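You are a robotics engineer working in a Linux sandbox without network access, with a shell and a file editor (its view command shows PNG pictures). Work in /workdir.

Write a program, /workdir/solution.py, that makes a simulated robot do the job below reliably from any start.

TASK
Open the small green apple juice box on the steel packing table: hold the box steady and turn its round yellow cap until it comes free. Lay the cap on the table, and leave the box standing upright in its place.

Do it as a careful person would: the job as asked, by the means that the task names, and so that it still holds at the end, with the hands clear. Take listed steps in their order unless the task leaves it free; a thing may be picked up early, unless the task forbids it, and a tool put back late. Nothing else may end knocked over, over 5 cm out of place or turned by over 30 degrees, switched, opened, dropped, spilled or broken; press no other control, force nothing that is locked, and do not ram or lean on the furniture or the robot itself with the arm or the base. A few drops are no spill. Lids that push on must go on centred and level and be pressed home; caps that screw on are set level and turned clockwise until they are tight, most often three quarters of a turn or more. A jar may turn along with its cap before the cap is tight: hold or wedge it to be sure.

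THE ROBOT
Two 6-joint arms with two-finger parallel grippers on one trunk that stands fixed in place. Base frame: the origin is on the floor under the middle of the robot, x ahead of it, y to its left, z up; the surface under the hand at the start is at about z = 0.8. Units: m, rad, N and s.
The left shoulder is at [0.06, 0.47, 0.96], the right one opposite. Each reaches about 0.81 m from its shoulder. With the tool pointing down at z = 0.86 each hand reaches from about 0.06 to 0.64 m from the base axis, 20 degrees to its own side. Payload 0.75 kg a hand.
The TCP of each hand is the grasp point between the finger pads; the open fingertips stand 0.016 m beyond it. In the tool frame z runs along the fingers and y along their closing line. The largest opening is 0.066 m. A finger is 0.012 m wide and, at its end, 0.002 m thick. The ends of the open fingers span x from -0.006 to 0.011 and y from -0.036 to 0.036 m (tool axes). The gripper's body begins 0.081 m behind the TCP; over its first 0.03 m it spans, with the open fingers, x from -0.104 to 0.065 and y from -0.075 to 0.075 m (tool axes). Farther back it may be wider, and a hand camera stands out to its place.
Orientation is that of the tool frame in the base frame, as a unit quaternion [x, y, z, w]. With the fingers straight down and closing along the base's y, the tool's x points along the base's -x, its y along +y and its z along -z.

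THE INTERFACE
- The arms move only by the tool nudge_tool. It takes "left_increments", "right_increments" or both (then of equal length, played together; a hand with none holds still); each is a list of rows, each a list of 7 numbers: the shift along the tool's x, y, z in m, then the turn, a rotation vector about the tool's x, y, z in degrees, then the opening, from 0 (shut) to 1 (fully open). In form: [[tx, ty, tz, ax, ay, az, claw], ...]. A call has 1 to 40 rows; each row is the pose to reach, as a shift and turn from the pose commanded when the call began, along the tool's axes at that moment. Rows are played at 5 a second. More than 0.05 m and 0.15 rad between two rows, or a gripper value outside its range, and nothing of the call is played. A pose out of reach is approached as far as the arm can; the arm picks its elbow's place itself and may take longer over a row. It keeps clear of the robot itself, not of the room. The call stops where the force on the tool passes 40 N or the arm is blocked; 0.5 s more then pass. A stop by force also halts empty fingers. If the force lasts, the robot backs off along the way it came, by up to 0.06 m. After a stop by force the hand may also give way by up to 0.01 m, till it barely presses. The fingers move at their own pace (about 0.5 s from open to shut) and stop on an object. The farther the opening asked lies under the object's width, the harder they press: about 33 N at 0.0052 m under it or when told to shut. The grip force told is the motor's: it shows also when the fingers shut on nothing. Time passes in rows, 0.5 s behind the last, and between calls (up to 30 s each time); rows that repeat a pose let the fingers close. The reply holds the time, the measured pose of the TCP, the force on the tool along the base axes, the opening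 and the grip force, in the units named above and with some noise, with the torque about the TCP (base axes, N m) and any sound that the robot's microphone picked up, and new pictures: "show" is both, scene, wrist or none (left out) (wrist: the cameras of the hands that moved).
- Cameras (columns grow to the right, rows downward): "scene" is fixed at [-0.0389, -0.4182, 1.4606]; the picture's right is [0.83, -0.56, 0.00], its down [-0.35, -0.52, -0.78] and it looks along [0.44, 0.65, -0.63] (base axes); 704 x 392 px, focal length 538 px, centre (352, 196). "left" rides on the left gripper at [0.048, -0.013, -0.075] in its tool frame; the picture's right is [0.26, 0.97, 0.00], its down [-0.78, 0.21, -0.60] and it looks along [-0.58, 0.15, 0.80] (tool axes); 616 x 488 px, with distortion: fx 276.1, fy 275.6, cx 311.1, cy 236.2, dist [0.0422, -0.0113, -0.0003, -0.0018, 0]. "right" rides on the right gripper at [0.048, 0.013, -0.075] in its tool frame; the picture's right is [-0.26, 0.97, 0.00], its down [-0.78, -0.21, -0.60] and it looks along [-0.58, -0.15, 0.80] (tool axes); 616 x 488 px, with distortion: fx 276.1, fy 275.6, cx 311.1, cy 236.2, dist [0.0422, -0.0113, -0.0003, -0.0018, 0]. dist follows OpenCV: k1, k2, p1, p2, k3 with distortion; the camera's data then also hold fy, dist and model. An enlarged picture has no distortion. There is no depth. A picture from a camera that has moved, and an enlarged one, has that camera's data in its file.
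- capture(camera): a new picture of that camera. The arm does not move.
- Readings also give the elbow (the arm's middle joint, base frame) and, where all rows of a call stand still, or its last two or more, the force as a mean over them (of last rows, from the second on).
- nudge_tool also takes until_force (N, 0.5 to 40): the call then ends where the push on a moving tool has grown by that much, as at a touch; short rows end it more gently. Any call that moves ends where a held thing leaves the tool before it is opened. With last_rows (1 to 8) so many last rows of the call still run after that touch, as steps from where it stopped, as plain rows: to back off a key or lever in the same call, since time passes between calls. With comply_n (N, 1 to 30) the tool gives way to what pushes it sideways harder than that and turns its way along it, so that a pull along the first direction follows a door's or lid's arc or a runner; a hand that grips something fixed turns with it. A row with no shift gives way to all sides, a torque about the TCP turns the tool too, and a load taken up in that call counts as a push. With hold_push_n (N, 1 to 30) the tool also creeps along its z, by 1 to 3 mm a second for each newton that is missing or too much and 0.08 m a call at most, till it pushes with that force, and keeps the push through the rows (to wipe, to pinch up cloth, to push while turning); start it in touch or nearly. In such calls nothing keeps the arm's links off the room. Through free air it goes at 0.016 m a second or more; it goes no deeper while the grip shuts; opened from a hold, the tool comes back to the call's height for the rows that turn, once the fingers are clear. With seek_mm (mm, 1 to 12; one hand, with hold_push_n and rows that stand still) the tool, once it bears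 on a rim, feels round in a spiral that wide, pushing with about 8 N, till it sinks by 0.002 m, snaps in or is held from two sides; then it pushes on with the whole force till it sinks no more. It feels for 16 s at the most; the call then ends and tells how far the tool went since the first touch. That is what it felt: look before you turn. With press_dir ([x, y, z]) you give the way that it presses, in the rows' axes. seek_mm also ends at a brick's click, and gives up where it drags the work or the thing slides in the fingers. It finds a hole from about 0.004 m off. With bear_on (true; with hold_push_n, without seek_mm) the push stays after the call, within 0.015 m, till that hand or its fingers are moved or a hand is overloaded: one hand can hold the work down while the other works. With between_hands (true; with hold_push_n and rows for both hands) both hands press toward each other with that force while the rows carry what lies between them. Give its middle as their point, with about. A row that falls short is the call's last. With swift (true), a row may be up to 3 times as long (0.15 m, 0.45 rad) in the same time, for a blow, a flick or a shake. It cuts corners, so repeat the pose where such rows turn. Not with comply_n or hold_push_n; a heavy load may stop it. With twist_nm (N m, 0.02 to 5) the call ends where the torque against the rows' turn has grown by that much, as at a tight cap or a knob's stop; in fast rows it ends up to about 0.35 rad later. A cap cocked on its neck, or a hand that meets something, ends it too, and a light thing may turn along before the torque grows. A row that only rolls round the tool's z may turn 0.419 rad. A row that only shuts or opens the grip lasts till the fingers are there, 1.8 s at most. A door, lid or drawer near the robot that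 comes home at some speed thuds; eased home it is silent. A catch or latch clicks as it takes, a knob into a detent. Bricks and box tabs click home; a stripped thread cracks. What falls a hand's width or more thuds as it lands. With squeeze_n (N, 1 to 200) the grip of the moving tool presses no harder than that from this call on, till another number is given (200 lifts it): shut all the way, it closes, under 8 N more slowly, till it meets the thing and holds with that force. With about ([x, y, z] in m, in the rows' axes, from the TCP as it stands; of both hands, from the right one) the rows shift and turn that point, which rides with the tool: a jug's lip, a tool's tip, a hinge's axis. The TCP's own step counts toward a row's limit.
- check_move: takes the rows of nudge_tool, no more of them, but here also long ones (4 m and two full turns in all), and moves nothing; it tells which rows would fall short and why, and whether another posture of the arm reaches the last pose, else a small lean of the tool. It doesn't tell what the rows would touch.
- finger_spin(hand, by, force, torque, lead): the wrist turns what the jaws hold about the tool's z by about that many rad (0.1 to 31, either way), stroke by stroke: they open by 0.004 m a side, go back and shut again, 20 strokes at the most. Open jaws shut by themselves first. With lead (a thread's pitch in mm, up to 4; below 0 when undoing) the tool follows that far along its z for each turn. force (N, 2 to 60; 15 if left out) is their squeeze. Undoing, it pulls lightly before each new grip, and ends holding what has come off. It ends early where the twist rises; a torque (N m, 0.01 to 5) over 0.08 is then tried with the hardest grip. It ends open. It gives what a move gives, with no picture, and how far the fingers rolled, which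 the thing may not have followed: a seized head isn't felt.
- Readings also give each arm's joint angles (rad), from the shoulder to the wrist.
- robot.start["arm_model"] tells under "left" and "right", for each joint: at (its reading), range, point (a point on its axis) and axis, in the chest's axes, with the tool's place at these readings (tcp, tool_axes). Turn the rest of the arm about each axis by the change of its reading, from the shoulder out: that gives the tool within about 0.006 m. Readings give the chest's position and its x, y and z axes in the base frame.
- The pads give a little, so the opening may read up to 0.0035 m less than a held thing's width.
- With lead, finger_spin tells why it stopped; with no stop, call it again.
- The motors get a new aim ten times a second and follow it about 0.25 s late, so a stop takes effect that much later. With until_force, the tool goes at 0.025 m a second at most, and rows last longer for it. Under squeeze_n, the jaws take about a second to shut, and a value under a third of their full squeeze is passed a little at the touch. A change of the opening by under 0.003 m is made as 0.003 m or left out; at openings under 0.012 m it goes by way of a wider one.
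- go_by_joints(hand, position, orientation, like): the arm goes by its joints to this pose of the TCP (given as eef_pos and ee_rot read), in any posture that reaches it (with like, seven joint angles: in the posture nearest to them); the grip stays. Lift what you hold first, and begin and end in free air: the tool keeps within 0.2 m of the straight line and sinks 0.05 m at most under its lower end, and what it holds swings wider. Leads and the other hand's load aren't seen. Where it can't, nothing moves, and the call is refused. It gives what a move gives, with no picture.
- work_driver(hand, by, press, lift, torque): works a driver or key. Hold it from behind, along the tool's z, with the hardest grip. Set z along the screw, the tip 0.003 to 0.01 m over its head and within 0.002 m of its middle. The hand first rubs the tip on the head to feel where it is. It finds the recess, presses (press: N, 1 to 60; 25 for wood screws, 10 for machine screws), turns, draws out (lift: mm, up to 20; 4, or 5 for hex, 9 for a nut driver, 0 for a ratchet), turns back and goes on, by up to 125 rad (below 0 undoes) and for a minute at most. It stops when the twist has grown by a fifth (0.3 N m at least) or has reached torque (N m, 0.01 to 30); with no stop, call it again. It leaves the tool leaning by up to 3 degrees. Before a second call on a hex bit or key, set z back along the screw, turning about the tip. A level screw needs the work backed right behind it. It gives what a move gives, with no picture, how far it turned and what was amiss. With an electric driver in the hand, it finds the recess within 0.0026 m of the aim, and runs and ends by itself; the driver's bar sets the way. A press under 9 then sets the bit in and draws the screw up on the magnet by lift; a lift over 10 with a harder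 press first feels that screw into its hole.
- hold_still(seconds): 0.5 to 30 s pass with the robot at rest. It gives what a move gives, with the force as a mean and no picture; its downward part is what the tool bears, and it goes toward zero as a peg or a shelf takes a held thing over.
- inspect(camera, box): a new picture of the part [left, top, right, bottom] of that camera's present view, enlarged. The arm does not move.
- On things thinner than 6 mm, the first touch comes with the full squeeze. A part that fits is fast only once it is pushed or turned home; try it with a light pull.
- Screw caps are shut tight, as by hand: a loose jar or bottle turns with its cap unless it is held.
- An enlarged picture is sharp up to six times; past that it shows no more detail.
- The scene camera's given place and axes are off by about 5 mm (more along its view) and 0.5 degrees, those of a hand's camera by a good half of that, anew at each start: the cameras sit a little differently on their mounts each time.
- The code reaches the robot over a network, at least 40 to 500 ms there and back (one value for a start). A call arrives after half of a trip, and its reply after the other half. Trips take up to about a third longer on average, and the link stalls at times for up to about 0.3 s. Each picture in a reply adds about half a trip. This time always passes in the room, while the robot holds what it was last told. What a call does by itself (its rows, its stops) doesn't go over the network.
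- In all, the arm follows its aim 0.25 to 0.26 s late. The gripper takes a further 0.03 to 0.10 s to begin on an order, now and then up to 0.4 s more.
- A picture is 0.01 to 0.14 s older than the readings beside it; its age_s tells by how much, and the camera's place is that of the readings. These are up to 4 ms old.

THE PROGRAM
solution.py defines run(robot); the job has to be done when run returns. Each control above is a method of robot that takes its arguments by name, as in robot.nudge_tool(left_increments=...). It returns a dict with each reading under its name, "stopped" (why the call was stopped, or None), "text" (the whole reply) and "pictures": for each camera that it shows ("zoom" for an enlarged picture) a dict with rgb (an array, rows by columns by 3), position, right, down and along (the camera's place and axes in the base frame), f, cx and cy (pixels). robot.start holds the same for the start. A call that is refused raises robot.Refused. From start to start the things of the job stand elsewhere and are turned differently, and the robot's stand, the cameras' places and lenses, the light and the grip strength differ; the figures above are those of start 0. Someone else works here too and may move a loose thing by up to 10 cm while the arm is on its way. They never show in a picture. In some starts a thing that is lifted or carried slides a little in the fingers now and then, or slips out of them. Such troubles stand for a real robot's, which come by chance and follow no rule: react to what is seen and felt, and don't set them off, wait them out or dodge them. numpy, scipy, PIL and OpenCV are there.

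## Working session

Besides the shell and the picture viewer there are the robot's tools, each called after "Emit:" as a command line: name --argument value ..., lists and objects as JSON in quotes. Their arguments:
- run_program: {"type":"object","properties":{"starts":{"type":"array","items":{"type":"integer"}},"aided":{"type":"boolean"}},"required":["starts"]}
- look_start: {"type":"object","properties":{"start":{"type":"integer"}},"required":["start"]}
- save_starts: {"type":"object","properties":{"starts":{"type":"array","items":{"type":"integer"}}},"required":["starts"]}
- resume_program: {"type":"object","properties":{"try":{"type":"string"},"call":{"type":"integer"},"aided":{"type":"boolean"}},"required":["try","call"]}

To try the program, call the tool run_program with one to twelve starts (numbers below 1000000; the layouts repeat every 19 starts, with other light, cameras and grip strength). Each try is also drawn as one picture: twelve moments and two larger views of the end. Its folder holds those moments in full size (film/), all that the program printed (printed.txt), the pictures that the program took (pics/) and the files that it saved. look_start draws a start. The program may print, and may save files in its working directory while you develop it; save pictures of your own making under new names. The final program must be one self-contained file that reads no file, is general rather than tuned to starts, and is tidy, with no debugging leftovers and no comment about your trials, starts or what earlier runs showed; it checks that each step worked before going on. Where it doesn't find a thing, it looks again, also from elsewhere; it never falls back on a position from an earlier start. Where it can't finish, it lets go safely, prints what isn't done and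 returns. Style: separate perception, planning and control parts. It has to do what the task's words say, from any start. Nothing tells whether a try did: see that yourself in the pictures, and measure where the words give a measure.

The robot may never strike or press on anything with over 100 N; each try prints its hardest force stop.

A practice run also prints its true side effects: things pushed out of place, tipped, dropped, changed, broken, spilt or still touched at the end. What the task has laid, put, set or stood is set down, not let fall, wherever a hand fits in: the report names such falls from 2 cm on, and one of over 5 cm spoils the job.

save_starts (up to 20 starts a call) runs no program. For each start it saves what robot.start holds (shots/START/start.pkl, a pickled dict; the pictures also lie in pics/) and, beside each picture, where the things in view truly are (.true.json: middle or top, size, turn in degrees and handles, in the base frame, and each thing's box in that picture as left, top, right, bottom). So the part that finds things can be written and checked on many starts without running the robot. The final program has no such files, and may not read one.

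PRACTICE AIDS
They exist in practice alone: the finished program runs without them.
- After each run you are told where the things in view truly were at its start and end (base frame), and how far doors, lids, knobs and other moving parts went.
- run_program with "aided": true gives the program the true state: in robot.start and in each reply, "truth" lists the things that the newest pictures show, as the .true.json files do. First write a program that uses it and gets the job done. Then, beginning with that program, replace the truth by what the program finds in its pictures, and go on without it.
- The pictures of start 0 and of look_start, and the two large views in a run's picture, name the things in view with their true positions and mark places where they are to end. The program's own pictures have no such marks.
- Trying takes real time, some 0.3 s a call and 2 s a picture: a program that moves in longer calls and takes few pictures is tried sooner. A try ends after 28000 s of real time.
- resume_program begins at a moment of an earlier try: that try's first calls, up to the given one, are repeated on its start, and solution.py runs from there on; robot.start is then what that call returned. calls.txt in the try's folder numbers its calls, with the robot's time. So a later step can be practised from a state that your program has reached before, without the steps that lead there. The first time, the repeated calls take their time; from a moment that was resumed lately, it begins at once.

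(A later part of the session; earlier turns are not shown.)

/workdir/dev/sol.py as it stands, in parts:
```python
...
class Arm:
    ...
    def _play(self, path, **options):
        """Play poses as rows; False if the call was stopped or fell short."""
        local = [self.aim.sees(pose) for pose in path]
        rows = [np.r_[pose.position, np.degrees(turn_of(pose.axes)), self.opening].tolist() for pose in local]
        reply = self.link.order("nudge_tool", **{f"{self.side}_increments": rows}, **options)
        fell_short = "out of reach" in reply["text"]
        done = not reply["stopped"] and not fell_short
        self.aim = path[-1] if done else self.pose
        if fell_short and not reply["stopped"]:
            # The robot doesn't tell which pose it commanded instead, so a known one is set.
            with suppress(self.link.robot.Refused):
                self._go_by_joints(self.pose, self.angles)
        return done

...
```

Emit:
run_program --starts '[710012,710013,710014,710015,710016,710017,710018,83421,197530,364207,555913,989898]'

```text
start 710012: the program ran to its end; ended at 143 s after 89 calls; force stops 0; side effects: none; picture: runs/055_start710012/film.png
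truly, at the start (base frame, m): juice box middle [0.339, -0.035, 0.859], turned -161.0 degrees; lid middle [0.339, -0.035, 0.916], turned -161.0 degrees; tare key middle [0.567, 0.17, 0.841], slid to -0.0 (shut 0.0, open 0.002); void slip middle [0.56, -0.17, 0.8], its own corners [[0.518, -0.11, 0.8], [0.527, -0.235, 0.8], [0.602, -0.23, 0.8], [0.593, -0.105, 0.8]], 100% lying open; rubber stamp middle [0.56, 0.07, 0.839], turned -90.0 degrees; marker pen middle [0.522, 0.25, 0.809], turned -90.0 degrees; packing slip middle [0.57, -0.03, 0.8], turned -90.0 degrees; label roll middle [0.63, -0.15, 0.838], turned -90.0 degrees; nut bag middle [0.65, -0.33, 0.815]; print key middle [0.727, -0.045, 0.89], slid to -0.0 (shut 0.0, open 0.002); parcel scale middle [0.688, 0.25, 0.826], turned -90.0 degrees
truly, at the end (base frame, m): juice box middle [0.345, -0.037, 0.859], turned -159.0 degrees; lid middle [0.354, -0.194, 0.805], turned 84.0 degrees; rubber stamp middle [0.56, 0.07, 0.839], turned -90.0 degrees; marker pen middle [0.522, 0.25, 0.809], turned -90.0 degrees; void slip middle [0.56, -0.17, 0.8], its own corners [[0.518, -0.11, 0.8], [0.527, -0.235, 0.8], [0.602, -0.23, 0.8], [0.593, -0.105, 0.8]], 100% lying open; packing slip middle [0.57, -0.03, 0.8], turned -90.0 degrees; label roll middle [0.63, -0.15, 0.838], turned -90.0 degrees; nut bag middle [0.65, -0.33, 0.815]; print key middle [0.727, -0.045, 0.89], slid to -0.0 (shut 0.0, open 0.002); parcel scale middle [0.688, 0.25, 0.826], turned -90.0 degrees
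truly, parts that move: tare key slides from 0 (shut) to 2 (open) mm: -0 at the start, -0 to -0 on the way, -0 at the end; print key slides from 0 (shut) to 2 (open) mm: -0 at the start, -0 to -0 on the way, -0 at the end
Done: the box stands open in its place and its cap lies on the table.

start 710013: the program ran to its end; ended at 412 s after 380 calls; force stops 2, the hardest at 40 N; side effects: none; picture: runs/055_start710013/film.png
truly, at the start (base frame, m): juice box middle [0.453, 0.08, 0.859], turned -12.0 degrees; lid middle [0.453, 0.08, 0.916], turned -12.0 degrees; tare key middle [0.517, 0.22, 0.841], slid to -0.0 (shut 0.0, open 0.002); marker pen middle [0.472, 0.3, 0.809], turned -90.0 degrees; rubber stamp middle [0.51, 0.12, 0.839], turned -90.0 degrees; void slip middle [0.51, -0.12, 0.8], its own corners [[0.468, -0.06, 0.8], [0.477, -0.185, 0.8], [0.552, -0.18, 0.8], [0.543, -0.055, 0.8]], 100% lying open; packing slip middle [0.52, 0.02, 0.8], turned -90.0 degrees; label roll middle [0.58, -0.1, 0.838], turned -90.0 degrees; parcel scale middle [0.638, 0.3, 0.826], turned -90.0 degrees; print key middle [0.677, 0.005, 0.89], slid to -0.0 (shut 0.0, open 0.002); nut bag middle [0.6, -0.28, 0.815]; label printer middle [0.727, 0.04, 0.844], turned -90.0 degrees; ink pad middle [0.715, -0.135, 0.808], turned -90.0 degrees; printer lid middle [0.763, 0.04, 0.903], turned to -0.0 degrees (shut 0.0, open 100.0); long parcel carton right flap middle [0.397, 0.661, 1.049], turned to 0.0 degrees (shut 90.0, open -10.0)
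truly, at the end (base frame, m): juice box middle [0.462, 0.078, 0.859], turned -16.0 degrees; lid middle [0.357, 0.273, 0.805], turned 78.0 degrees; tare key middle [0.517, 0.22, 0.841], slid to -0.0 (shut 0.0, open 0.002); marker pen middle [0.472, 0.3, 0.809], turned -90.0 degrees; rubber stamp middle [0.51, 0.12, 0.839], turned -90.0 degrees; void slip middle [0.51, -0.12, 0.8], its own corners [[0.468, -0.06, 0.8], [0.477, -0.185, 0.8], [0.552, -0.18, 0.8], [0.543, -0.055, 0.8]], 100% lying open; packing slip middle [0.52, 0.02, 0.8], turned -90.0 degrees; label roll middle [0.58, -0.1, 0.838], turned -90.0 degrees; parcel scale middle [0.638, 0.3, 0.826], turned -90.0 degrees; print key middle [0.677, 0.005, 0.89], slid to -0.0 (shut 0.0, open 0.002); nut bag middle [0.6, -0.28, 0.815]; ink pad middle [0.715, -0.135, 0.808], turned -90.0 degrees; label printer middle [0.727, 0.04, 0.844], turned -90.0 degrees; printer lid middle [0.763, 0.04, 0.903], turned to -0.0 degrees (shut 0.0, open 100.0); long parcel carton right flap middle [0.397, 0.661, 1.049], turned to 0.0 degrees (shut 90.0, open -10.0)
truly, parts that move: tare key slides from 0 (shut) to 2 (open) mm: -0 at the start, -0 to -0 on the way, -0 at the end; print key slides from 0 (shut) to 2 (open) mm: -0 at the start, -0 to -0 on the way, -0 at the end; printer lid turns from 0 (shut) to 100 (open) degrees: -0 at the start, -0 to -0 on the way, -0 at the end; long parcel carton right flap turns from 90 (shut) to -10 (open) degrees: 0 at the start, 0 to 0 on the way, 0 at the end
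Done: the box stands open in its place and its cap lies on the table.

start 710014: the program ran to its end; ended at 137 s after 89 calls; force stops 0; side effects: none; picture: runs/055_start710014/film.png
truly, at the start (base frame, m): juice box middle [0.424, 0.078, 0.859], turned -153.0 degrees; lid middle [0.424, 0.078, 0.916], turned -153.0 degrees; void slip middle [0.51, -0.07, 0.8], its own corners [[0.468, -0.01, 0.8], [0.477, -0.135, 0.8], [0.552, -0.13, 0.8], [0.543, -0.005, 0.8]], 100% lying open; rubber stamp middle [0.51, 0.17, 0.839], turned -90.0 degrees; tare key middle [0.517, 0.27, 0.841], slid to -0.0 (shut 0.0, open 0.002); label roll middle [0.58, -0.05, 0.838], turned -90.0 degrees; packing slip middle [0.52, 0.07, 0.8], turned -90.0 degrees; marker pen middle [0.472, 0.35, 0.809], turned -90.0 degrees; nut bag middle [0.6, -0.23, 0.815]; print key middle [0.677, 0.055, 0.89], slid to -0.0 (shut 0.0, open 0.002)
truly, at the end (base frame, m): juice box middle [0.424, 0.085, 0.859], turned -149.0 degrees; lid middle [0.35, 0.221, 0.805], turned -83.0 degrees; void slip middle [0.51, -0.07, 0.8], its own corners [[0.468, -0.01, 0.8], [0.477, -0.135, 0.8], [0.552, -0.13, 0.8], [0.543, -0.005, 0.8]], 100% lying open; rubber stamp middle [0.51, 0.17, 0.839], turned -90.0 degrees; tare key middle [0.517, 0.27, 0.841], slid to -0.0 (shut 0.0, open 0.002); packing slip middle [0.52, 0.07, 0.8], turned -90.0 degrees; label roll middle [0.58, -0.05, 0.838], turned -90.0 degrees; marker pen middle [0.472, 0.35, 0.809], turned -90.0 degrees; nut bag middle [0.6, -0.23, 0.815]; print key middle [0.677, 0.055, 0.89], slid to -0.0 (shut 0.0, open 0.002)
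truly, parts that move: tare key slides from 0 (shut) to 2 (open) mm: -0 at the start, -0 to -0 on the way, -0 at the end; print key slides from 0 (shut) to 2 (open) mm: -0 at the start, -0 to -0 on the way, -0 at the end; printer lid turns from 0 (shut) to 100 (open) degrees: -0 at the start, -0 to -0 on the way, -0 at the end
Done: the box stands open in its place and its cap lies on the table.

start 710015: the program ran to its end; ended at 123 s after 90 calls; force stops 0; side effects: none; picture: runs/055_start710015/film.png
truly, at the start (base frame, m): juice box middle [0.35, 0.116, 0.859], turned -170.0 degrees; lid middle [0.35, 0.116, 0.916], turned -170.0 degrees; void slip middle [0.51, -0.12, 0.8], its own corners [[0.468, -0.06, 0.8], [0.477, -0.185, 0.8], [0.552, -0.18, 0.8], [0.543, -0.055, 0.8]], 100% lying open; packing slip middle [0.52, 0.02, 0.8], turned -90.0 degrees; label roll middle [0.58, -0.1, 0.838], turned -90.0 degrees; rubber stamp middle [0.51, 0.12, 0.839], turned -90.0 degrees; tare key middle [0.517, 0.22, 0.841], slid to -0.0 (shut 0.0, open 0.002); marker pen middle [0.472, 0.3, 0.809], turned -90.0 degrees; print key middle [0.677, 0.005, 0.89], slid to -0.0 (shut 0.0, open 0.002); nut bag middle [0.6, -0.28, 0.815]; parcel scale middle [0.638, 0.3, 0.826], turned -90.0 degrees; label printer middle [0.727, 0.04, 0.844], turned -90.0 degrees; ink pad middle [0.715, -0.135, 0.808], turned -90.0 degrees; printer lid middle [0.763, 0.04, 0.903], turned to -0.0 degrees (shut 0.0, open 100.0)
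truly, at the end (base frame, m): juice box middle [0.353, 0.119, 0.859], turned -172.0 degrees; void slip middle [0.51, -0.12, 0.8], its own corners [[0.468, -0.06, 0.8], [0.477, -0.185, 0.8], [0.552, -0.18, 0.8], [0.543, -0.055, 0.8]], 100% lying open; packing slip middle [0.52, 0.02, 0.8], turned -90.0 degrees; lid middle [0.351, 0.26, 0.805], turned 170.0 degrees; label roll middle [0.58, -0.1, 0.838], turned -90.0 degrees; rubber stamp middle [0.51, 0.12, 0.839], turned -90.0 degrees; tare key middle [0.517, 0.22, 0.841], slid to -0.0 (shut 0.0, open 0.002); marker pen middle [0.472, 0.3, 0.809], turned -90.0 degrees; print key middle [0.677, 0.005, 0.89], slid to -0.0 (shut 0.0, open 0.002); nut bag middle [0.6, -0.28, 0.815]; label printer middle [0.727, 0.04, 0.844], turned -90.0 degrees; ink pad middle [0.715, -0.135, 0.808], turned -90.0 degrees; parcel scale middle [0.638, 0.3, 0.826], turned -90.0 degrees; printer lid middle [0.763, 0.04, 0.903], turned to -0.0 degrees (shut 0.0, open 100.0); label roll middle [0.762, 0.04, 0.847], turned -90.0 degrees
truly, parts that move: tare key slides from 0 (shut) to 2 (open) mm: -0 at the start, -0 to -0 on the way, -0 at the end; print key slides from 0 (shut) to 2 (open) mm: -0 at the start, -0 to -0 on the way, -0 at the end; printer lid turns from 0 (shut) to 100 (open) degrees: -0 at the start, -0 to -0 on the way, -0 at the end; long parcel carton right flap turns from 90 (shut) to -10 (open) degrees: 0 at the start, 0 to 0 on the way, 0 at the end
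Done: the box stands open in its place and its cap lies on the table.

start 710016: the program ran to its end; ended at 105 s after 87 calls; force stops 0; side effects: none; picture: runs/055_start710016/film.png
truly, at the start (base frame, m): juice box middle [0.398, 0.092, 0.859], turned -99.0 degrees; lid middle [0.398, 0.092, 0.916], turned -99.0 degrees; tare key middle [0.517, 0.22, 0.841], slid to -0.0 (shut 0.0, open 0.002); marker pen middle [0.472, 0.3, 0.809], turned -90.0 degrees; rubber stamp middle [0.51, 0.12, 0.839], turned -90.0 degrees; packing slip middle [0.52, 0.02, 0.8], turned -90.0 degrees; void slip middle [0.51, -0.12, 0.8], its own corners [[0.468, -0.06, 0.8], [0.477, -0.185, 0.8], [0.552, -0.18, 0.8], [0.543, -0.055, 0.8]], 100% lying open; label roll middle [0.58, -0.1, 0.838], turned -90.0 degrees; parcel scale middle [0.638, 0.3, 0.826], turned -90.0 degrees; print key middle [0.677, 0.005, 0.89], slid to -0.0 (shut 0.0, open 0.002)
truly, at the end (base frame, m): juice box middle [0.401, 0.096, 0.859], turned -97.0 degrees; lid middle [0.349, 0.224, 0.805], turned -86.0 degrees; tare key middle [0.517, 0.22, 0.841], slid to -0.0 (shut 0.0, open 0.002); marker pen middle [0.472, 0.3, 0.809], turned -90.0 degrees; rubber stamp middle [0.51, 0.12, 0.839], turned -90.0 degrees; packing slip middle [0.52, 0.02, 0.8], turned -90.0 degrees; void slip middle [0.51, -0.12, 0.8], its own corners [[0.468, -0.06, 0.8], [0.477, -0.185, 0.8], [0.552, -0.18, 0.8], [0.543, -0.055, 0.8]], 100% lying open; label roll middle [0.58, -0.1, 0.838], turned -90.0 degrees; parcel scale middle [0.638, 0.3, 0.826], turned -90.0 degrees; print key middle [0.677, 0.005, 0.89], slid to -0.0 (shut 0.0, open 0.002)
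truly, parts that move: tare key slides from 0 (shut) to 2 (open) mm: -0 at the start, -0 to -0 on the way, -0 at the end; print key slides from 0 (shut) to 2 (open) mm: -0 at the start, -0 to -0 on the way, -0 at the end; printer lid turns from 0 (shut) to 100 (open) degrees: -0 at the start, -0 to -0 on the way, -0 at the end; long parcel carton right flap turns from 90 (shut) to -10 (open) degrees: 0 at the start, 0 to 0 on the way, 0 at the end
Done: the box stands open in its place and its cap lies on the table.

start 710017: the program ran to its end; ended at 114 s after 88 calls; force stops 0; side effects: none; picture: runs/055_start710017/film.png
truly, at the start (base frame, m): juice box middle [0.24, 0.132, 0.859], turned 85.0 degrees; tape gun roll middle [0.575, -0.54, 0.888], turned to -0.0 degrees (shut 0.0, open 360.0); tape gun roller middle [0.518, -0.54, 0.812], turned to 0.0 degrees (shut 0.0, open 360.0); marker pen middle [0.472, 0.35, 0.809], turned -90.0 degrees; lid middle [0.24, 0.132, 0.916], turned 85.0 degrees; tare key middle [0.517, 0.27, 0.841], slid to -0.0 (shut 0.0, open 0.002); tape gun middle [0.616, -0.54, 0.85], turned 0.0 degrees; long parcel carton right flap middle [0.397, 0.711, 1.049], turned to 0.0 degrees (shut 90.0, open -10.0); rubber stamp middle [0.51, 0.17, 0.839], turned -90.0 degrees; nut bag middle [0.6, -0.23, 0.815]; parcel scale middle [0.638, 0.35, 0.826], turned -90.0 degrees; sealer timer dial middle [0.731, -0.435, 0.813], turned to 30.0 degrees (shut -90.0, open 90.0); long parcel carton front flap middle [0.279, 0.79, 1.047], turned to -10.0 degrees (shut 90.0, open -10.0); sealer arm middle [0.78, -0.328, 0.917], turned to -22.0 degrees (shut -22.0, open 1.0); bag sealer middle [0.782, -0.37, 0.841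], turned -90.0 degrees; packing slip middle [0.52, 0.07, 0.8], turned -90.0 degrees
truly, at the end (base frame, m): juice box middle [0.24, 0.136, 0.859], turned 91.0 degrees; tape gun roll middle [0.575, -0.54, 0.888], turned to -0.0 degrees (shut 0.0, open 360.0); tape gun roller middle [0.518, -0.54, 0.812], turned to 0.0 degrees (shut 0.0, open 360.0); lid middle [0.35, 0.276, 0.805], turned 92.0 degrees; marker pen middle [0.472, 0.35, 0.809], turned -90.0 degrees; tape gun middle [0.616, -0.54, 0.85], turned 0.0 degrees; tare key middle [0.517, 0.27, 0.841], slid to -0.0 (shut 0.0, open 0.002); long parcel carton right flap middle [0.397, 0.711, 1.049], turned to 0.0 degrees (shut 90.0, open -10.0); rubber stamp middle [0.51, 0.17, 0.839], turned -90.0 degrees; nut bag middle [0.6, -0.23, 0.815]; sealer timer dial middle [0.731, -0.435, 0.813], turned to 30.0 degrees (shut -90.0, open 90.0); parcel scale middle [0.638, 0.35, 0.826], turned -90.0 degrees; sealer arm middle [0.78, -0.328, 0.917], turned to -22.0 degrees (shut -22.0, open 1.0); long parcel carton front flap middle [0.279, 0.79, 1.047], turned to -10.0 degrees (shut 90.0, open -10.0); bag sealer middle [0.782, -0.37, 0.841], turned -90.0 degrees
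truly, parts that move: tape gun roll turns from 0 (shut) to 360 (open) degrees: -0 at the start, -0 to -0 on the way, -0 at the end; tape gun roller turns from 0 (shut) to 360 (open) degrees: 0 at the start, 0 to 0 on the way, 0 at the end; tare key slides from 0 (shut) to 2 (open) mm: -0 at the start, -0 to -0 on the way, -0 at the end; long parcel carton right flap turns from 90 (shut) to -10 (open) degrees: 0 at the start, 0 to 0 on the way, 0 at the end; sealer timer dial turns from -90 (shut) to 90 (open) degrees: 30 at the start, 30 to 30 on the way, 30 at the end; long parcel carton front flap turns from 90 (shut) to -10 (open) degrees: -10 at the start, -10 to -10 on the way, -10 at the end; sealer arm turns from -22 (shut) to 1 (open) degrees: -22 at the start, -22 to -22 on the way, -22 at the end; print key slides from 0 (shut) to 2 (open) mm: -0 at the start, -0 to -0 on the way, -0 at the end
Done: the box stands open in its place and its cap lies on the table.

start 710018: the program ran to its end; ended at 102 s after 91 calls; force stops 0; side effects: none; picture: runs/055_start710018/film.png
truly, at the start (base frame, m): juice box middle [0.382, -0.19, 0.859], turned -42.0 degrees; lid middle [0.382, -0.19, 0.916], turned -42.0 degrees; rubber stamp middle [0.51, 0.07, 0.839], turned -90.0 degrees; packing slip middle [0.52, -0.03, 0.8], turned -90.0 degrees; tare key middle [0.517, 0.17, 0.841], slid to -0.0 (shut 0.0, open 0.002); void slip middle [0.51, -0.17, 0.8], its own corners [[0.468, -0.11, 0.8], [0.477, -0.235, 0.8], [0.552, -0.23, 0.8], [0.543, -0.105, 0.8]], 100% lying open; label roll middle [0.58, -0.15, 0.838], turned -90.0 degrees; marker pen middle [0.472, 0.25, 0.809], turned -90.0 degrees; print key middle [0.677, -0.045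, 0.89], slid to -0.0 (shut 0.0, open 0.002); nut bag middle [0.6, -0.33, 0.815]
truly, at the end (base frame, m): juice box middle [0.385, -0.191, 0.859], turned -43.0 degrees; rubber stamp middle [0.51, 0.07, 0.839], turned -90.0 degrees; packing slip middle [0.52, -0.03, 0.8], turned -90.0 degrees; lid middle [0.353, -0.331, 0.805], turned 142.0 degrees; void slip middle [0.51, -0.17, 0.8], its own corners [[0.468, -0.11, 0.8], [0.477, -0.235, 0.8], [0.552, -0.23, 0.8], [0.543, -0.105, 0.8]], 100% lying open; label roll middle [0.58, -0.15, 0.838], turned -90.0 degrees; marker pen middle [0.472, 0.25, 0.809], turned -90.0 degrees; print key middle [0.677, -0.045, 0.89], slid to -0.0 (shut 0.0, open 0.002); nut bag middle [0.6, -0.33, 0.815]
truly, parts that move: tare key slides from 0 (shut) to 2 (open) mm: -0 at the start, -0 to -0 on the way, -0 at the end; print key slides from 0 (shut) to 2 (open) mm: -0 at the start, -0 to -0 on the way, -0 at the end; printer lid turns from 0 (shut) to 100 (open) degrees: -0 at the start, -0 to -0 on the way, -0 at the end; tape gun roller turns from 0 (shut) to 360 (open) degrees: 0 at the start, 0 to 0 on the way, 0 at the end; tape gun roll turns from 0 (shut) to 360 (open) degrees: -0 at the start, -0 to -0 on the way, -0 at the end; sealer arm turns from -22 (shut) to 1 (open) degrees: -22 at the start, -22 to -22 on the way, -22 at the end
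Done: the box stands open in its place and its cap lies on the table.

start 83421: the program ran to its end; ended at 112 s after 93 calls; force stops 0; side effects: none; picture: runs/055_start83421/film.png
truly, at the start (base frame, m): juice box middle [0.429, -0.131, 0.859], turned -52.0 degrees; lid middle [0.429, -0.131, 0.916], turned -52.0 degrees; nut bag middle [0.6, -0.33, 0.815]; void slip middle [0.51, -0.17, 0.8], its own corners [[0.468, -0.11, 0.8], [0.477, -0.235, 0.8], [0.552, -0.23, 0.8], [0.543, -0.105, 0.8]], 100% lying open; label roll middle [0.58, -0.15, 0.838], turned -90.0 degrees; rubber stamp middle [0.51, 0.07, 0.839], turned -90.0 degrees; tare key middle [0.517, 0.17, 0.841], slid to -0.0 (shut 0.0, open 0.002); packing slip middle [0.52, -0.03, 0.8], turned -90.0 degrees; tape gun roll middle [0.575, -0.64, 0.888], turned to -0.0 degrees (shut 0.0, open 360.0); sealer arm middle [0.78, -0.428, 0.917], turned to -22.0 degrees (shut -22.0, open 1.0); ink pad middle [0.715, -0.185, 0.808], turned -90.0 degrees; marker pen middle [0.472, 0.25, 0.809], turned -90.0 degrees; tape gun roller middle [0.518, -0.64, 0.812], turned to 0.0 degrees (shut 0.0, open 360.0); print key middle [0.677, -0.045, 0.89], slid to -0.0 (shut 0.0, open 0.002); tape gun middle [0.616, -0.64, 0.85], turned 0.0 degrees; sealer timer dial middle [0.731, -0.535, 0.813], turned to 30.0 degrees (shut -90.0, open 90.0)
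truly, at the end (base frame, m): juice box middle [0.431, -0.134, 0.859], turned -52.0 degrees; lid middle [0.39, -0.265, 0.805], turned 149.0 degrees; nut bag middle [0.6, -0.33, 0.815]; void slip middle [0.51, -0.17, 0.8], its own corners [[0.468, -0.11, 0.8], [0.477, -0.235, 0.8], [0.552, -0.23, 0.8], [0.543, -0.105, 0.8]], 100% lying open; label roll middle [0.58, -0.15, 0.838], turned -90.0 degrees; rubber stamp middle [0.51, 0.07, 0.839], turned -90.0 degrees; tare key middle [0.517, 0.17, 0.841], slid to -0.0 (shut 0.0, open 0.002); packing slip middle [0.52, -0.03, 0.8], turned -90.0 degrees; tape gun roll middle [0.575, -0.64, 0.888], turned to -0.0 degrees (shut 0.0, open 360.0); sealer arm middle [0.78, -0.428, 0.917], turned to -22.0 degrees (shut -22.0, open 1.0); marker pen middle [0.472, 0.25, 0.809], turned -90.0 degrees; ink pad middle [0.715, -0.185, 0.808], turned -90.0 degrees; tape gun roller middle [0.518, -0.64, 0.812], turned to 0.0 degrees (shut 0.0, open 360.0); print key middle [0.677, -0.045, 0.89], slid to -0.0 (shut 0.0, open 0.002); tape gun middle [0.616, -0.64, 0.85], turned 0.0 degrees; sealer timer dial middle [0.731, -0.535, 0.813], turned to 30.0 degrees (shut -90.0, open 90.0)
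truly, parts that move: tare key slides from 0 (shut) to 2 (open) mm: -0 at the start, -0 to -0 on the way, -0 at the end; tape gun roll turns from 0 (shut) to 360 (open) degrees: -0 at the start, -0 to -0 on the way, -0 at the end; sealer arm turns from -22 (shut) to 1 (open) degrees: -22 at the start, -22 to -22 on the way, -22 at the end; tape gun roller turns from 0 (shut) to 360 (open) degrees: 0 at the start, 0 to 0 on the way, 0 at the end; print key slides from 0 (shut) to 2 (open) mm: -0 at the start, -0 to -0 on the way, -0 at the end; sealer timer dial turns from -90 (shut) to 90 (open) degrees: 30 at the start, 30 to 30 on the way, 30 at the end; printer lid turns from 0 (shut) to 100 (open) degrees: -0 at the start, -0 to -0 on the way, -0 at the end
Done: the box stands open in its place and its cap lies on the table.

start 197530: the program ran to its end; ended at 101 s after 89 calls; force stops 0; side effects: none; picture: runs/055_start197530/film.png
truly, at the start (base frame, m): juice box middle [0.24, 0.132, 0.859], turned 85.0 degrees; tape gun roll middle [0.575, -0.54, 0.888], turned to -0.0 degrees (shut 0.0, open 360.0); tape gun roller middle [0.518, -0.54, 0.812], turned to 0.0 degrees (shut 0.0, open 360.0); tape gun middle [0.616, -0.54, 0.85], turned 0.0 degrees; long parcel carton right flap middle [0.397, 0.711, 1.049], turned to 0.0 degrees (shut 90.0, open -10.0); lid middle [0.24, 0.132, 0.916], turned 85.0 degrees; marker pen middle [0.472, 0.35, 0.809], turned -90.0 degrees; nut bag middle [0.6, -0.23, 0.815]; tare key middle [0.517, 0.27, 0.841], slid to -0.0 (shut 0.0, open 0.002); sealer timer dial middle [0.731, -0.435, 0.813], turned to 30.0 degrees (shut -90.0, open 90.0); sealer arm middle [0.78, -0.328, 0.917],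 turned to -22.0 degrees (shut -22.0, open 1.0); rubber stamp middle [0.51, 0.17, 0.839], turned -90.0 degrees; bag sealer middle [0.782, -0.37, 0.841], turned -90.0 degrees
truly, at the end (base frame, m): juice box middle [0.244, 0.135, 0.859], turned 88.0 degrees; tape gun roll middle [0.575, -0.54, 0.888], turned to -0.0 degrees (shut 0.0, open 360.0); tape gun roller middle [0.518, -0.54, 0.812], turned to 0.0 degrees (shut 0.0, open 360.0); tape gun middle [0.616, -0.54, 0.85], turned 0.0 degrees; lid middle [0.352, 0.281, 0.805], turned 100.0 degrees; marker pen middle [0.472, 0.35, 0.809], turned -90.0 degrees; nut bag middle [0.6, -0.23, 0.815]; tare key middle [0.517, 0.27, 0.841], slid to -0.0 (shut 0.0, open 0.002); sealer timer dial middle [0.731, -0.435, 0.813], turned to 30.0 degrees (shut -90.0, open 90.0); sealer arm middle [0.78, -0.328, 0.917], turned to -22.0 degrees (shut -22.0, open 1.0); bag sealer middle [0.782, -0.37, 0.841], turned -90.0 degrees; rubber stamp middle [0.51, 0.17, 0.839], turned -90.0 degrees
truly, parts that move: tape gun roll turns from 0 (shut) to 360 (open) degrees: -0 at the start, -0 to -0 on the way, -0 at the end; tape gun roller turns from 0 (shut) to 360 (open) degrees: 0 at the start, 0 to 0 on the way, 0 at the end; long parcel carton right flap turns from 90 (shut) to -10 (open) degrees: 0 at the start, 0 to 0 on the way, 0 at the end; tare key slides from 0 (shut) to 2 (open) mm: -0 at the start, -0 to -0 on the way, -0 at the end; sealer timer dial turns from -90 (shut) to 90 (open) degrees: 30 at the start, 30 to 30 on the way, 30 at the end; sealer arm turns from -22 (shut) to 1 (open) degrees: -22 at the start, -22 to -22 on the way, -22 at the end; long parcel carton front flap turns from 90 (shut) to -10 (open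) degrees: -10 at the start, -10 to -10 on the way, -10 at the end; print key slides from 0 (shut) to 2 (open) mm: -0 at the start, -0 to -0 on the way, -0 at the end
Done: the box stands open in its place and its cap lies on the table.

start 364207: the program ran to its end; ended at 113 s after 95 calls; force stops 0; side effects: none; picture: runs/055_start364207/film.png
truly, at the start (base frame, m): juice box middle [0.445, -0.107, 0.859], turned 45.0 degrees; lid middle [0.445, -0.107, 0.916], turned 45.0 degrees; rubber stamp middle [0.56, 0.12, 0.839], turned -90.0 degrees; packing slip middle [0.57, 0.02, 0.8], turned -90.0 degrees; tare key middle [0.567, 0.22, 0.841], slid to -0.0 (shut 0.0, open 0.002); void slip middle [0.56, -0.12, 0.8], its own corners [[0.518, -0.06, 0.8], [0.527, -0.185, 0.8], [0.602, -0.18, 0.8], [0.593, -0.055, 0.8]], 100% lying open; label roll middle [0.63, -0.1, 0.838], turned -90.0 degrees; marker pen middle [0.522, 0.3, 0.809], turned -90.0 degrees
truly, at the end (base frame, m): juice box middle [0.448, -0.111, 0.859], turned 44.0 degrees; lid middle [0.356, -0.242, 0.805], turned -110.0 degrees; rubber stamp middle [0.56, 0.12, 0.839], turned -90.0 degrees; packing slip middle [0.57, 0.02, 0.8], turned -90.0 degrees; void slip middle [0.56, -0.12, 0.8], its own corners [[0.518, -0.06, 0.8], [0.527, -0.185, 0.8], [0.602, -0.18, 0.8], [0.593, -0.055, 0.8]], 100% lying open; tare key middle [0.567, 0.22, 0.841], slid to -0.0 (shut 0.0, open 0.002); label roll middle [0.63, -0.1, 0.838], turned -90.0 degrees; marker pen middle [0.522, 0.3, 0.809], turned -90.0 degrees
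truly, parts that move: tare key slides from 0 (shut) to 2 (open) mm: -0 at the start, -0 to -0 on the way, -0 at the end; print key slides from 0 (shut) to 2 (open) mm: -0 at the start, -0 to -0 on the way, -0 at the end; printer lid turns from 0 (shut) to 100 (open) degrees: -0 at the start, -0 to -0 on the way, -0 at the end; tape gun roller turns from 0 (shut) to 360 (open) degrees: 0 at the start, 0 to 0 on the way, 0 at the end; tape gun roll turns from 0 (shut) to 360 (open) degrees: -0 at the start, -0 to -0 on the way, -0 at the end
Done: the box stands open in its place and its cap lies on the table.

start 555913: the program ran to its end; ended at 129 s after 90 calls; force stops 0; side effects: none; picture: runs/055_start555913/film.png
truly, at the start (base frame, m): juice box middle [0.429, -0.131, 0.859], turned -53.0 degrees; lid middle [0.429, -0.131, 0.916], turned -53.0 degrees; rubber stamp middle [0.51, 0.07, 0.839], turned -90.0 degrees; tare key middle [0.517, 0.17, 0.841], slid to -0.0 (shut 0.0, open 0.002); packing slip middle [0.52, -0.03, 0.8], turned -90.0 degrees; void slip middle [0.51, -0.17, 0.8], its own corners [[0.468, -0.11, 0.8], [0.477, -0.235, 0.8], [0.552, -0.23, 0.8], [0.543, -0.105, 0.8]], 100% lying open; label roll middle [0.58, -0.15, 0.838], turned -90.0 degrees; marker pen middle [0.472, 0.25, 0.809], turned -90.0 degrees; nut bag middle [0.6, -0.33, 0.815]; print key middle [0.677, -0.045, 0.89], slid to -0.0 (shut 0.0, open 0.002); label printer middle [0.727, -0.01, 0.844], turned -90.0 degrees; parcel scale middle [0.638, 0.25, 0.826], turned -90.0 degrees; ink pad middle [0.715, -0.185, 0.808], turned -90.0 degrees; printer lid middle [0.763, -0.01, 0.903], turned to -0.0 degrees (shut 0.0, open 100.0); label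 roll middle [0.762, -0.01, 0.847], turned -90.0 degrees
truly, at the end (base frame, m): juice box middle [0.432, -0.133, 0.859], turned -53.0 degrees; lid middle [0.354, -0.299, 0.805], turned 159.0 degrees; rubber stamp middle [0.51, 0.07, 0.839], turned -90.0 degrees; tare key middle [0.517, 0.17, 0.841], slid to -0.0 (shut 0.0, open 0.002); packing slip middle [0.52, -0.03, 0.8], turned -90.0 degrees; void slip middle [0.51, -0.17, 0.8], its own corners [[0.468, -0.11, 0.8], [0.477, -0.235, 0.8], [0.552, -0.23, 0.8], [0.543, -0.105, 0.8]], 100% lying open; label roll middle [0.58, -0.15, 0.838], turned -90.0 degrees; marker pen middle [0.472, 0.25, 0.809], turned -90.0 degrees; nut bag middle [0.6, -0.33, 0.815]; print key middle [0.677, -0.045, 0.89], slid to -0.0 (shut 0.0, open 0.002); label printer middle [0.727, -0.01, 0.844], turned -90.0 degrees; parcel scale middle [0.638, 0.25, 0.826], turned -90.0 degrees; ink pad middle [0.715, -0.185, 0.808], turned -90.0 degrees; printer lid middle [0.763, -0.01, 0.903], turned to -0.0 degrees (shut 0.0, open 100.0); label roll middle [0.762, -0.01, 0.847], turned -90.0 degrees
truly, parts that move: tare key slides from 0 (shut) to 2 (open) mm: -0 at the start, -0 to -0 on the way, -0 at the end; print key slides from 0 (shut) to 2 (open) mm: -0 at the start, -0 to -0 on the way, -0 at the end; printer lid turns from 0 (shut) to 100 (open) degrees: -0 at the start, -0 to -0 on the way, -0 at the end; sealer arm turns from -22 (shut) to 1 (open) degrees: -22 at the start, -22 to -22 on the way, -22 at the end; tape gun roller turns from 0 (shut) to 360 (open) degrees: 0 at the start, 0 to 0 on the way, 0 at the end; tape gun roll turns from 0 (shut) to 360 (open) degrees: -0 at the start, -0 to -0 on the way, -0 at the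 end
Done: the box stands open in its place and its cap lies on the table.

start 989898: the program ran to its end; ended at 115 s after 92 calls; force stops 0; side effects: none; picture: runs/055_start989898/film.png
truly, at the start (base frame, m): juice box middle [0.432, 0.06, 0.859], turned -106.0 degrees; lid middle [0.432, 0.06, 0.916], turned -106.0 degrees; tare key middle [0.517, 0.22, 0.841], slid to -0.0 (shut 0.0, open 0.002); rubber stamp middle [0.51, 0.12, 0.839], turned -90.0 degrees; void slip middle [0.51, -0.12, 0.8], its own corners [[0.468, -0.06, 0.8], [0.477, -0.185, 0.8], [0.552, -0.18, 0.8], [0.543, -0.055, 0.8]], 100% lying open; packing slip middle [0.52, 0.02, 0.8], turned -90.0 degrees; marker pen middle [0.472, 0.3, 0.809], turned -90.0 degrees; label roll middle [0.58, -0.1, 0.838], turned -90.0 degrees; print key middle [0.677, 0.005, 0.89], slid to -0.0 (shut 0.0, open 0.002)
truly, at the end (base frame, m): juice box middle [0.436, 0.058, 0.859], turned -104.0 degrees; lid middle [0.346, 0.217, 0.805], turned -70.0 degrees; tare key middle [0.517, 0.22, 0.841], slid to -0.0 (shut 0.0, open 0.002); void slip middle [0.51, -0.12, 0.8], its own corners [[0.468, -0.06, 0.8], [0.477, -0.185, 0.8], [0.552, -0.18, 0.8], [0.543, -0.055, 0.8]], 100% lying open; rubber stamp middle [0.51, 0.12, 0.839], turned -90.0 degrees; packing slip middle [0.52, 0.02, 0.8], turned -90.0 degrees; marker pen middle [0.472, 0.3, 0.809], turned -90.0 degrees; label roll middle [0.58, -0.1, 0.838], turned -90.0 degrees; print key middle [0.677, 0.005, 0.89], slid to -0.0 (shut 0.0, open 0.002)
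truly, parts that move: tare key slides from 0 (shut) to 2 (open) mm: -0 at the start, -0 to -0 on the way, -0 at the end; print key slides from 0 (shut) to 2 (open) mm: -0 at the start, -0 to -0 on the way, -0 at the end; printer lid turns from 0 (shut) to 100 (open) degrees: -0 at the start, -0 to -0 on the way, -0 at the end; long parcel carton right flap turns from 90 (shut) to -10 (open) degrees: 0 at the start, 0 to 0 on the way, 0 at the end
Done: the box stands open in its place and its cap lies on the table.
```

View /workdir/runs/054_start710009/film.png

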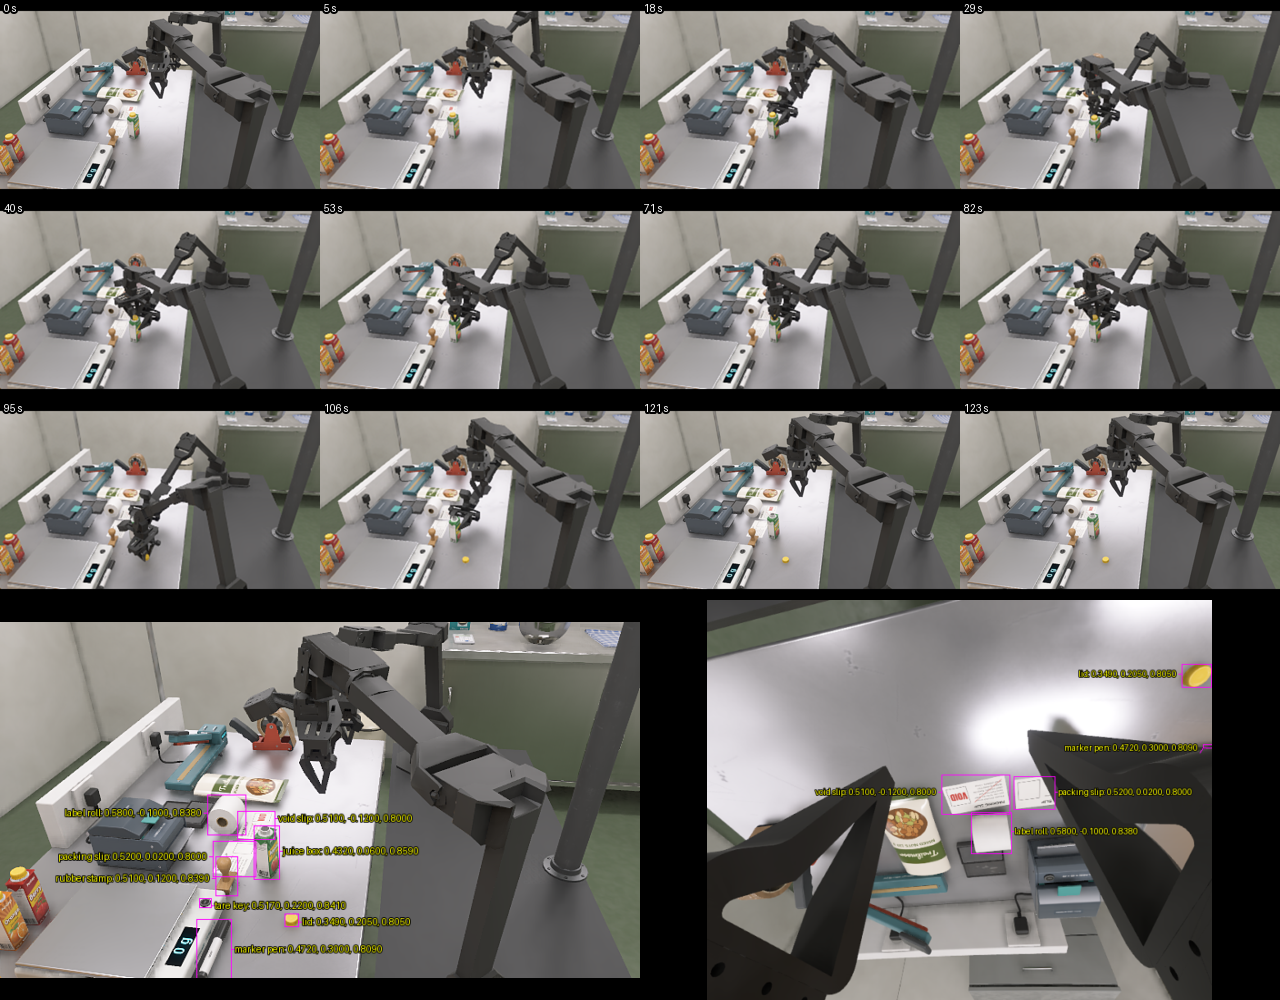

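```bash
cd /workdir; d=runs/055_start710013; head -c 600 $d/calls.txt; echo; cut -c1-60 $d/calls.txt | awk '{printf "%s | ", $0}' | sed 's/nudge_tool/n/g' | head -c 7000; ls $d/pics | grep png | tr '\n' ' '
```

```text
1 0.3 s capture
2 0.7 s inspect
3 4.7 s go_by_joints
4 4.8 s capture
5 5.2 s inspect
6 6.7 s nudge_tool
7 6.9 s capture
8 8.6 s nudge_tool
9 8.9 s capture
10 10.2 s nudge_tool
11 10.4 s capture
12 12.1 s nudge_tool
13 13.0 s nudge_tool
14 13.8 s nudge_tool
15 16.0 s nudge_tool
16 16.8 s nudge_tool
17 16.9 s capture
18 18.3 s nudge_tool
19 20.3 s nudge_tool
20 20.4 s capture
21 22.8 s nudge_tool
22 25.5 s nudge_tool
23 26.4 s go_by_joints
24 27.9 s nudge_tool
25 29.9 s nudge_tool
26 32.5 s nudge_tool
27 35.1 s nudge_tool
28 35.3 s capture
29 38.3 s nudge_tool
30 41.2 s nudge_tool
31 41.3 s capt
1 0.3 s capture | 2 0.7 s inspect | 3 4.7 s go_by_joints | 4 4.8 s capture | 5 5.2 s inspect | 6 6.7 s n | 7 6.9 s capture | 8 8.6 s n | 9 8.9 s capture | 10 10.2 s n | 11 10.4 s capture | 12 12.1 s n | 13 13.0 s n | 14 13.8 s n | 15 16.0 s n | 16 16.8 s n | 17 16.9 s capture | 18 18.3 s n | 19 20.3 s n | 20 20.4 s capture | 21 22.8 s n | 22 25.5 s n | 23 26.4 s go_by_joints | 24 27.9 s n | 25 29.9 s n | 26 32.5 s n | 27 35.1 s n | 28 35.3 s capture | 29 38.3 s n | 30 41.2 s n | 31 41.3 s capture | 32 41.5 s inspect | 33 43.4 s n | 34 44.2 s n | 35 44.3 s capture | 36 44.6 s inspect | 37 46.0 s n | 38 46.9 s n | 39 47.7 s n | 40 48.5 s n | 41 49.5 s n | 42 50.3 s n | 43 51.3 s n | 44 52.1 s n | 45 53.0 s n | 46 53.8 s n | 47 54.0 s capture | 48 54.2 s inspect | 49 55.4 s n | 50 56.2 s n | 51 57.1 s n | 52 58.1 s n | 53 58.9 s n | 54 59.8 s n | 55 60.8 s n | 56 61.6 s n | 57 62.4 s n | 58 63.2 s n | 59 64.1 s n | 60 65.0 s n | 61 65.1 s capture | 62 65.3 s inspect |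 63 66.6 s n | 64 67.5 s n | 65 68.3 s n | 66 69.2 s n | 67 70.0 s n | 68 70.9 s n | 69 72.0 s n | 70 72.8 s n | 71 73.6 s n | 72 74.5 s n | 73 75.3 s n | 74 76.1 s n | 75 76.2 s capture | 76 76.4 s inspect | 77 77.6 s n | 78 78.5 s n | 79 79.3 s n | 80 80.2 s n | 81 81.2 s n | 82 82.0 s n | 83 83.1 s n | 84 83.9 s n | 85 84.7 s n | 86 84.9 s capture | 87 85.0 s inspect | 88 86.2 s n | 89 87.0 s n | 90 87.9 s n | 91 88.7 s n | 92 89.5 s n | 93 90.4 s n | 94 91.4 s n | 95 92.2 s n | 96 93.1 s n | 97 93.9 s n | 98 94.7 s n | 99 95.6 s n | 100 95.7 s capture | 101 95.9 s inspect | 102 97.1 s n | 103 97.9 s n | 104 98.8 s n | 105 99.8 s n | 106 100.7 s n | 107 101.6 s n | 108 102.6 s n | 109 103.5 s n | 110 104.3 s n | 111 104.5 s capture | 112 104.7 s inspect | 113 105.8 s n | 114 106.7 s n | 115 107.5 s n | 116 108.3 s n | 117 109.2 s n | 118 110.0 s n | 119 111.1 s n | 120 112.2 s n | 121 115.0 s n | 122 117.8 s n | 123 119.1 s n | 124 119.9 s n | 125 121.6 s n | 126 123.0 s n | 127 124.3 s n | 128 125.9 s n | 129 127.1 s n | 130 130.7 s go_by_joints | 131 130.8 s capture | 132 131.3 s inspect | 133 135.3 s go_by_joints | 134 135.5 s capture | 135 136.1 s inspect | 136 137.7 s n | 137 138.7 s n | 138 138.8 s capture | 139 140.7 s n | 140 140.8 s capture | 141 142.2 s n | 142 142.4 s capture | 143 144.2 s n | 144 145.0 s n | 145 145.9 s n | 146 147.9 s n | 147 149.8 s n | 148 150.6 s n | 149 150.7 s capture | 150 152.1 s n | 151 153.9 s n | 152 154.1 s capture | 153 156.6 s n | 154 159.1 s n | 155 159.2 s capture | 156 159.4 s inspect | 157 160.6 s n | 158 160.8 s capture | 159 161.0 s inspect | 160 162.2 s n | 161 163.0 s n | 162 163.8 s n | 163 164.7 s n | 164 165.5 s n | 165 167.0 s n | 166 167.8 s n | 167 171.8 s n | 168 172.6 s n | 169 173.9 s n | 170 177.9 s n | 171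 178.8 s n | 172 178.9 s capture | 173 179.1 s inspect | 174 180.2 s n | 175 181.1 s n | 176 181.9 s n | 177 182.8 s n | 178 183.6 s n | 179 184.6 s n | 180 185.7 s n | 181 186.6 s n | 182 187.4 s n | 183 188.2 s n | 184 189.1 s n | 185 190.0 s n | 186 190.1 s capture | 187 190.3 s inspect | 188 191.4 s n | 189 192.9 s n | 190 193.7 s n | 191 197.8 s n | 192 198.6 s n | 193 199.8 s n | 194 203.9 s n | 195 204.7 s n | 196 204.8 s capture | 197 205.1 s inspect | 198 206.2 s n | 199 207.7 s n | 200 208.5 s n | 201 212.5 s n | 202 213.4 s n | 203 214.4 s n | 204 215.2 s n | 205 216.1 s n | 206 216.9 s n | 207 217.7 s n | 208 218.6 s n | 209 220.6 s n | 210 222.3 s n | 211 223.5 s n | 212 224.7 s n | 213 228.8 s n | 214 228.9 s capture | 215 229.1 s inspect | 216 230.2 s n | 217 231.1 s n | 218 231.9 s n | 219 232.8 s n | 220 233.6 s n | 221 234.4 s n | 222 235.5 s n | 223 236.3 s n | 224 237.2 s n | 225 238.0 s n | 226 238.9 s n | 227 239.8 s n | 228 239.9 s capture | 229 240.1 s inspect | 230 241.2 s n | 231 242.1 s n | 232 243.2 s n | 233 244.0 s n | 234 244.8 s n | 235 245.8 s n | 236 246.8 s n | 237 247.7 s n | 238 248.5 s n | 239 248.7 s capture | 240 248.9 s inspect | 241 250.0 s n | 242 250.8 s n | 243 252.3 s n | 244 253.1 s n | 245 254.3 s n | 246 255.2 s n | 247 256.0 s n | 248 256.9 s n | 249 257.7 s n | 250 258.6 s n | 251 260.7 s n | 252 261.8 s n | 253 263.1 s n | 254 264.5 s n | 255 265.3 s n | 256 266.2 s n | 257 267.0 s n | 258 267.8 s n | 259 268.6 s n | 260 269.9 s n | 261 271.1 s n | 262 274.0 s n | 263 277.0 s n | 264 278.6 s n | 265 280.5 s n | 266 281.3 s n | 267 283.3 s n | 268 284.8 s n | 269 286.0 s n | 270 287.8 s n | 271 289.1 s n | 272 292.7 s go_by_joints | 273 292.8 s capture | 274 293.5 s inspect | 275 297.9 s go_by_joints | 276 298.0 s capture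 | 277 298.5 s inspect | 278 300.1 s n | 279 300.2 s capture | 280 301.8 s n | 281 301.9 s capture | 282 303.4 s n | 283 303.5 s capture | 284 305.3 s n | 285 306.1 s n | 286 306.9 s n | 287 308.8 s n | 288 310.6 s n | 289 311.4 s n | 290 311.6 s capture | 291 314.4 s n | 292 316.3 s n | 293 316.4 s capture | 294 318.9 s n | 295 321.5 s n | 296 321.6 s capture | 297 321.8 s inspect | 298 323.2 s n | 299 323.4 s capture | 300 323.6 s inspect | 301 324.8 s n | 302 325.6 s n | 303 326.4 s n | 304 327.9 s n | 305 328.7 s n | 306 330.0 s n | 307 330.8 s n | 308 331.7 s n | 309 332.5 s n | 310 333.3 s n | 311 334.2 s n | 312 337.8 s n | 313 339.4 s n | 314 341.0 s n | 315 342.2 s n | 316 343.3 s n | 317 344.5 s n | 318 346.0 s n | 319 346.9 s n | 320 347.9 s n | 321 348.7 s n | 322 348.9 s capture | 323 349.1 s inspect | 324 350.3 s n | 325 351.1 s n | 326 352.0 s n | 327 352.9 s n | 328 353.7 s n | 329 354.6 s n | 330 355.6 s n | 331 356.4 s n | 332 357.3 s n | 333 357.4 s capture | 334 357.7 s inspect | 335 358.8 s n | 336 360.2 s n | 337 361.2 s n | 338 365.2 s n | 339 366.1 s n | 340 367.3 s n | 341 368.1 s n | 342 368.9 s n | 343 369.7 s n | 344 370.7 s n | 345 371.5 s n | 346 373.9 s n | 347 375.0 s n | 348 376.0 s n | 349 377.6 s n | 350 377.8 s capture | 351 378.1 s inspect | 352 380.4 s n | 353 382.2 s n | 354 383.1 s n | 355 383.9 s n | 356 384.7 s n | 357 385.6 s n | 358 386.4 s n | 359 387.2 s n | 360 388.0 s n | 361 388.9 s n | 362 389.8 s n | 363 391.0 s n | 364 391.1 s capture | 365 393.2 s n | 366 395.0 s n | 367 396.2 s n | 368 398.1 s n | 369 399.0 s n | 370 400.6 s n | 371 402.1 s n | 372 403.3 s n | 373 404.9 s n | 374 406.1 s n | 375 409.7 s go_by_joints | 376 409.8 s capture | 377 410.6 s inspect | 378 411.3 s capture | 379 411.5 s capture | 380 411.7 s inspect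 | 000_left.png 000_right.png 000_scene.png 001_scene.png 002_zoom.png 004_scene.png 005_zoom.png 007_right.png 009_right.png 012_right.png 019_left.png 022_left.png 033_left.png 037_left.png 038_zoom.png 041_left.png 042_zoom.png 055_left.png 056_zoom.png 071_left.png 072_zoom.png 087_left.png 088_zoom.png 100_left.png 101_zoom.png 116_left.png 117_zoom.png 128_left.png 129_zoom.png 152_scene.png 153_zoom.png 155_scene.png 156_zoom.png 159_right.png 161_right.png 163_right.png 171_left.png 175_left.png 178_left.png 179_zoom.png 182_left.png 183_zoom.png 197_left.png 198_zoom.png 212_left.png 213_zoom.png 224_left.png 225_zoom.png 244_left.png 245_zoom.png 258_left.png 259_zoom.png 270_left.png 271_zoom.png 307_scene.png 308_zoom.png 310_scene.png 311_zoom.png 313_right.png 315_right.png 317_right.png 324_left.png 328_left.png 331_left.png 332_zoom.png 334_left.png 335_zoom.png 358_left.png 359_zoom.png 370_left.png 371_zoom.png 388_left.png 389_zoom.png 403_left.png 416_scene.png 417_zoom.png 418_scene.png 419_left.png 420_zoom.png 
```

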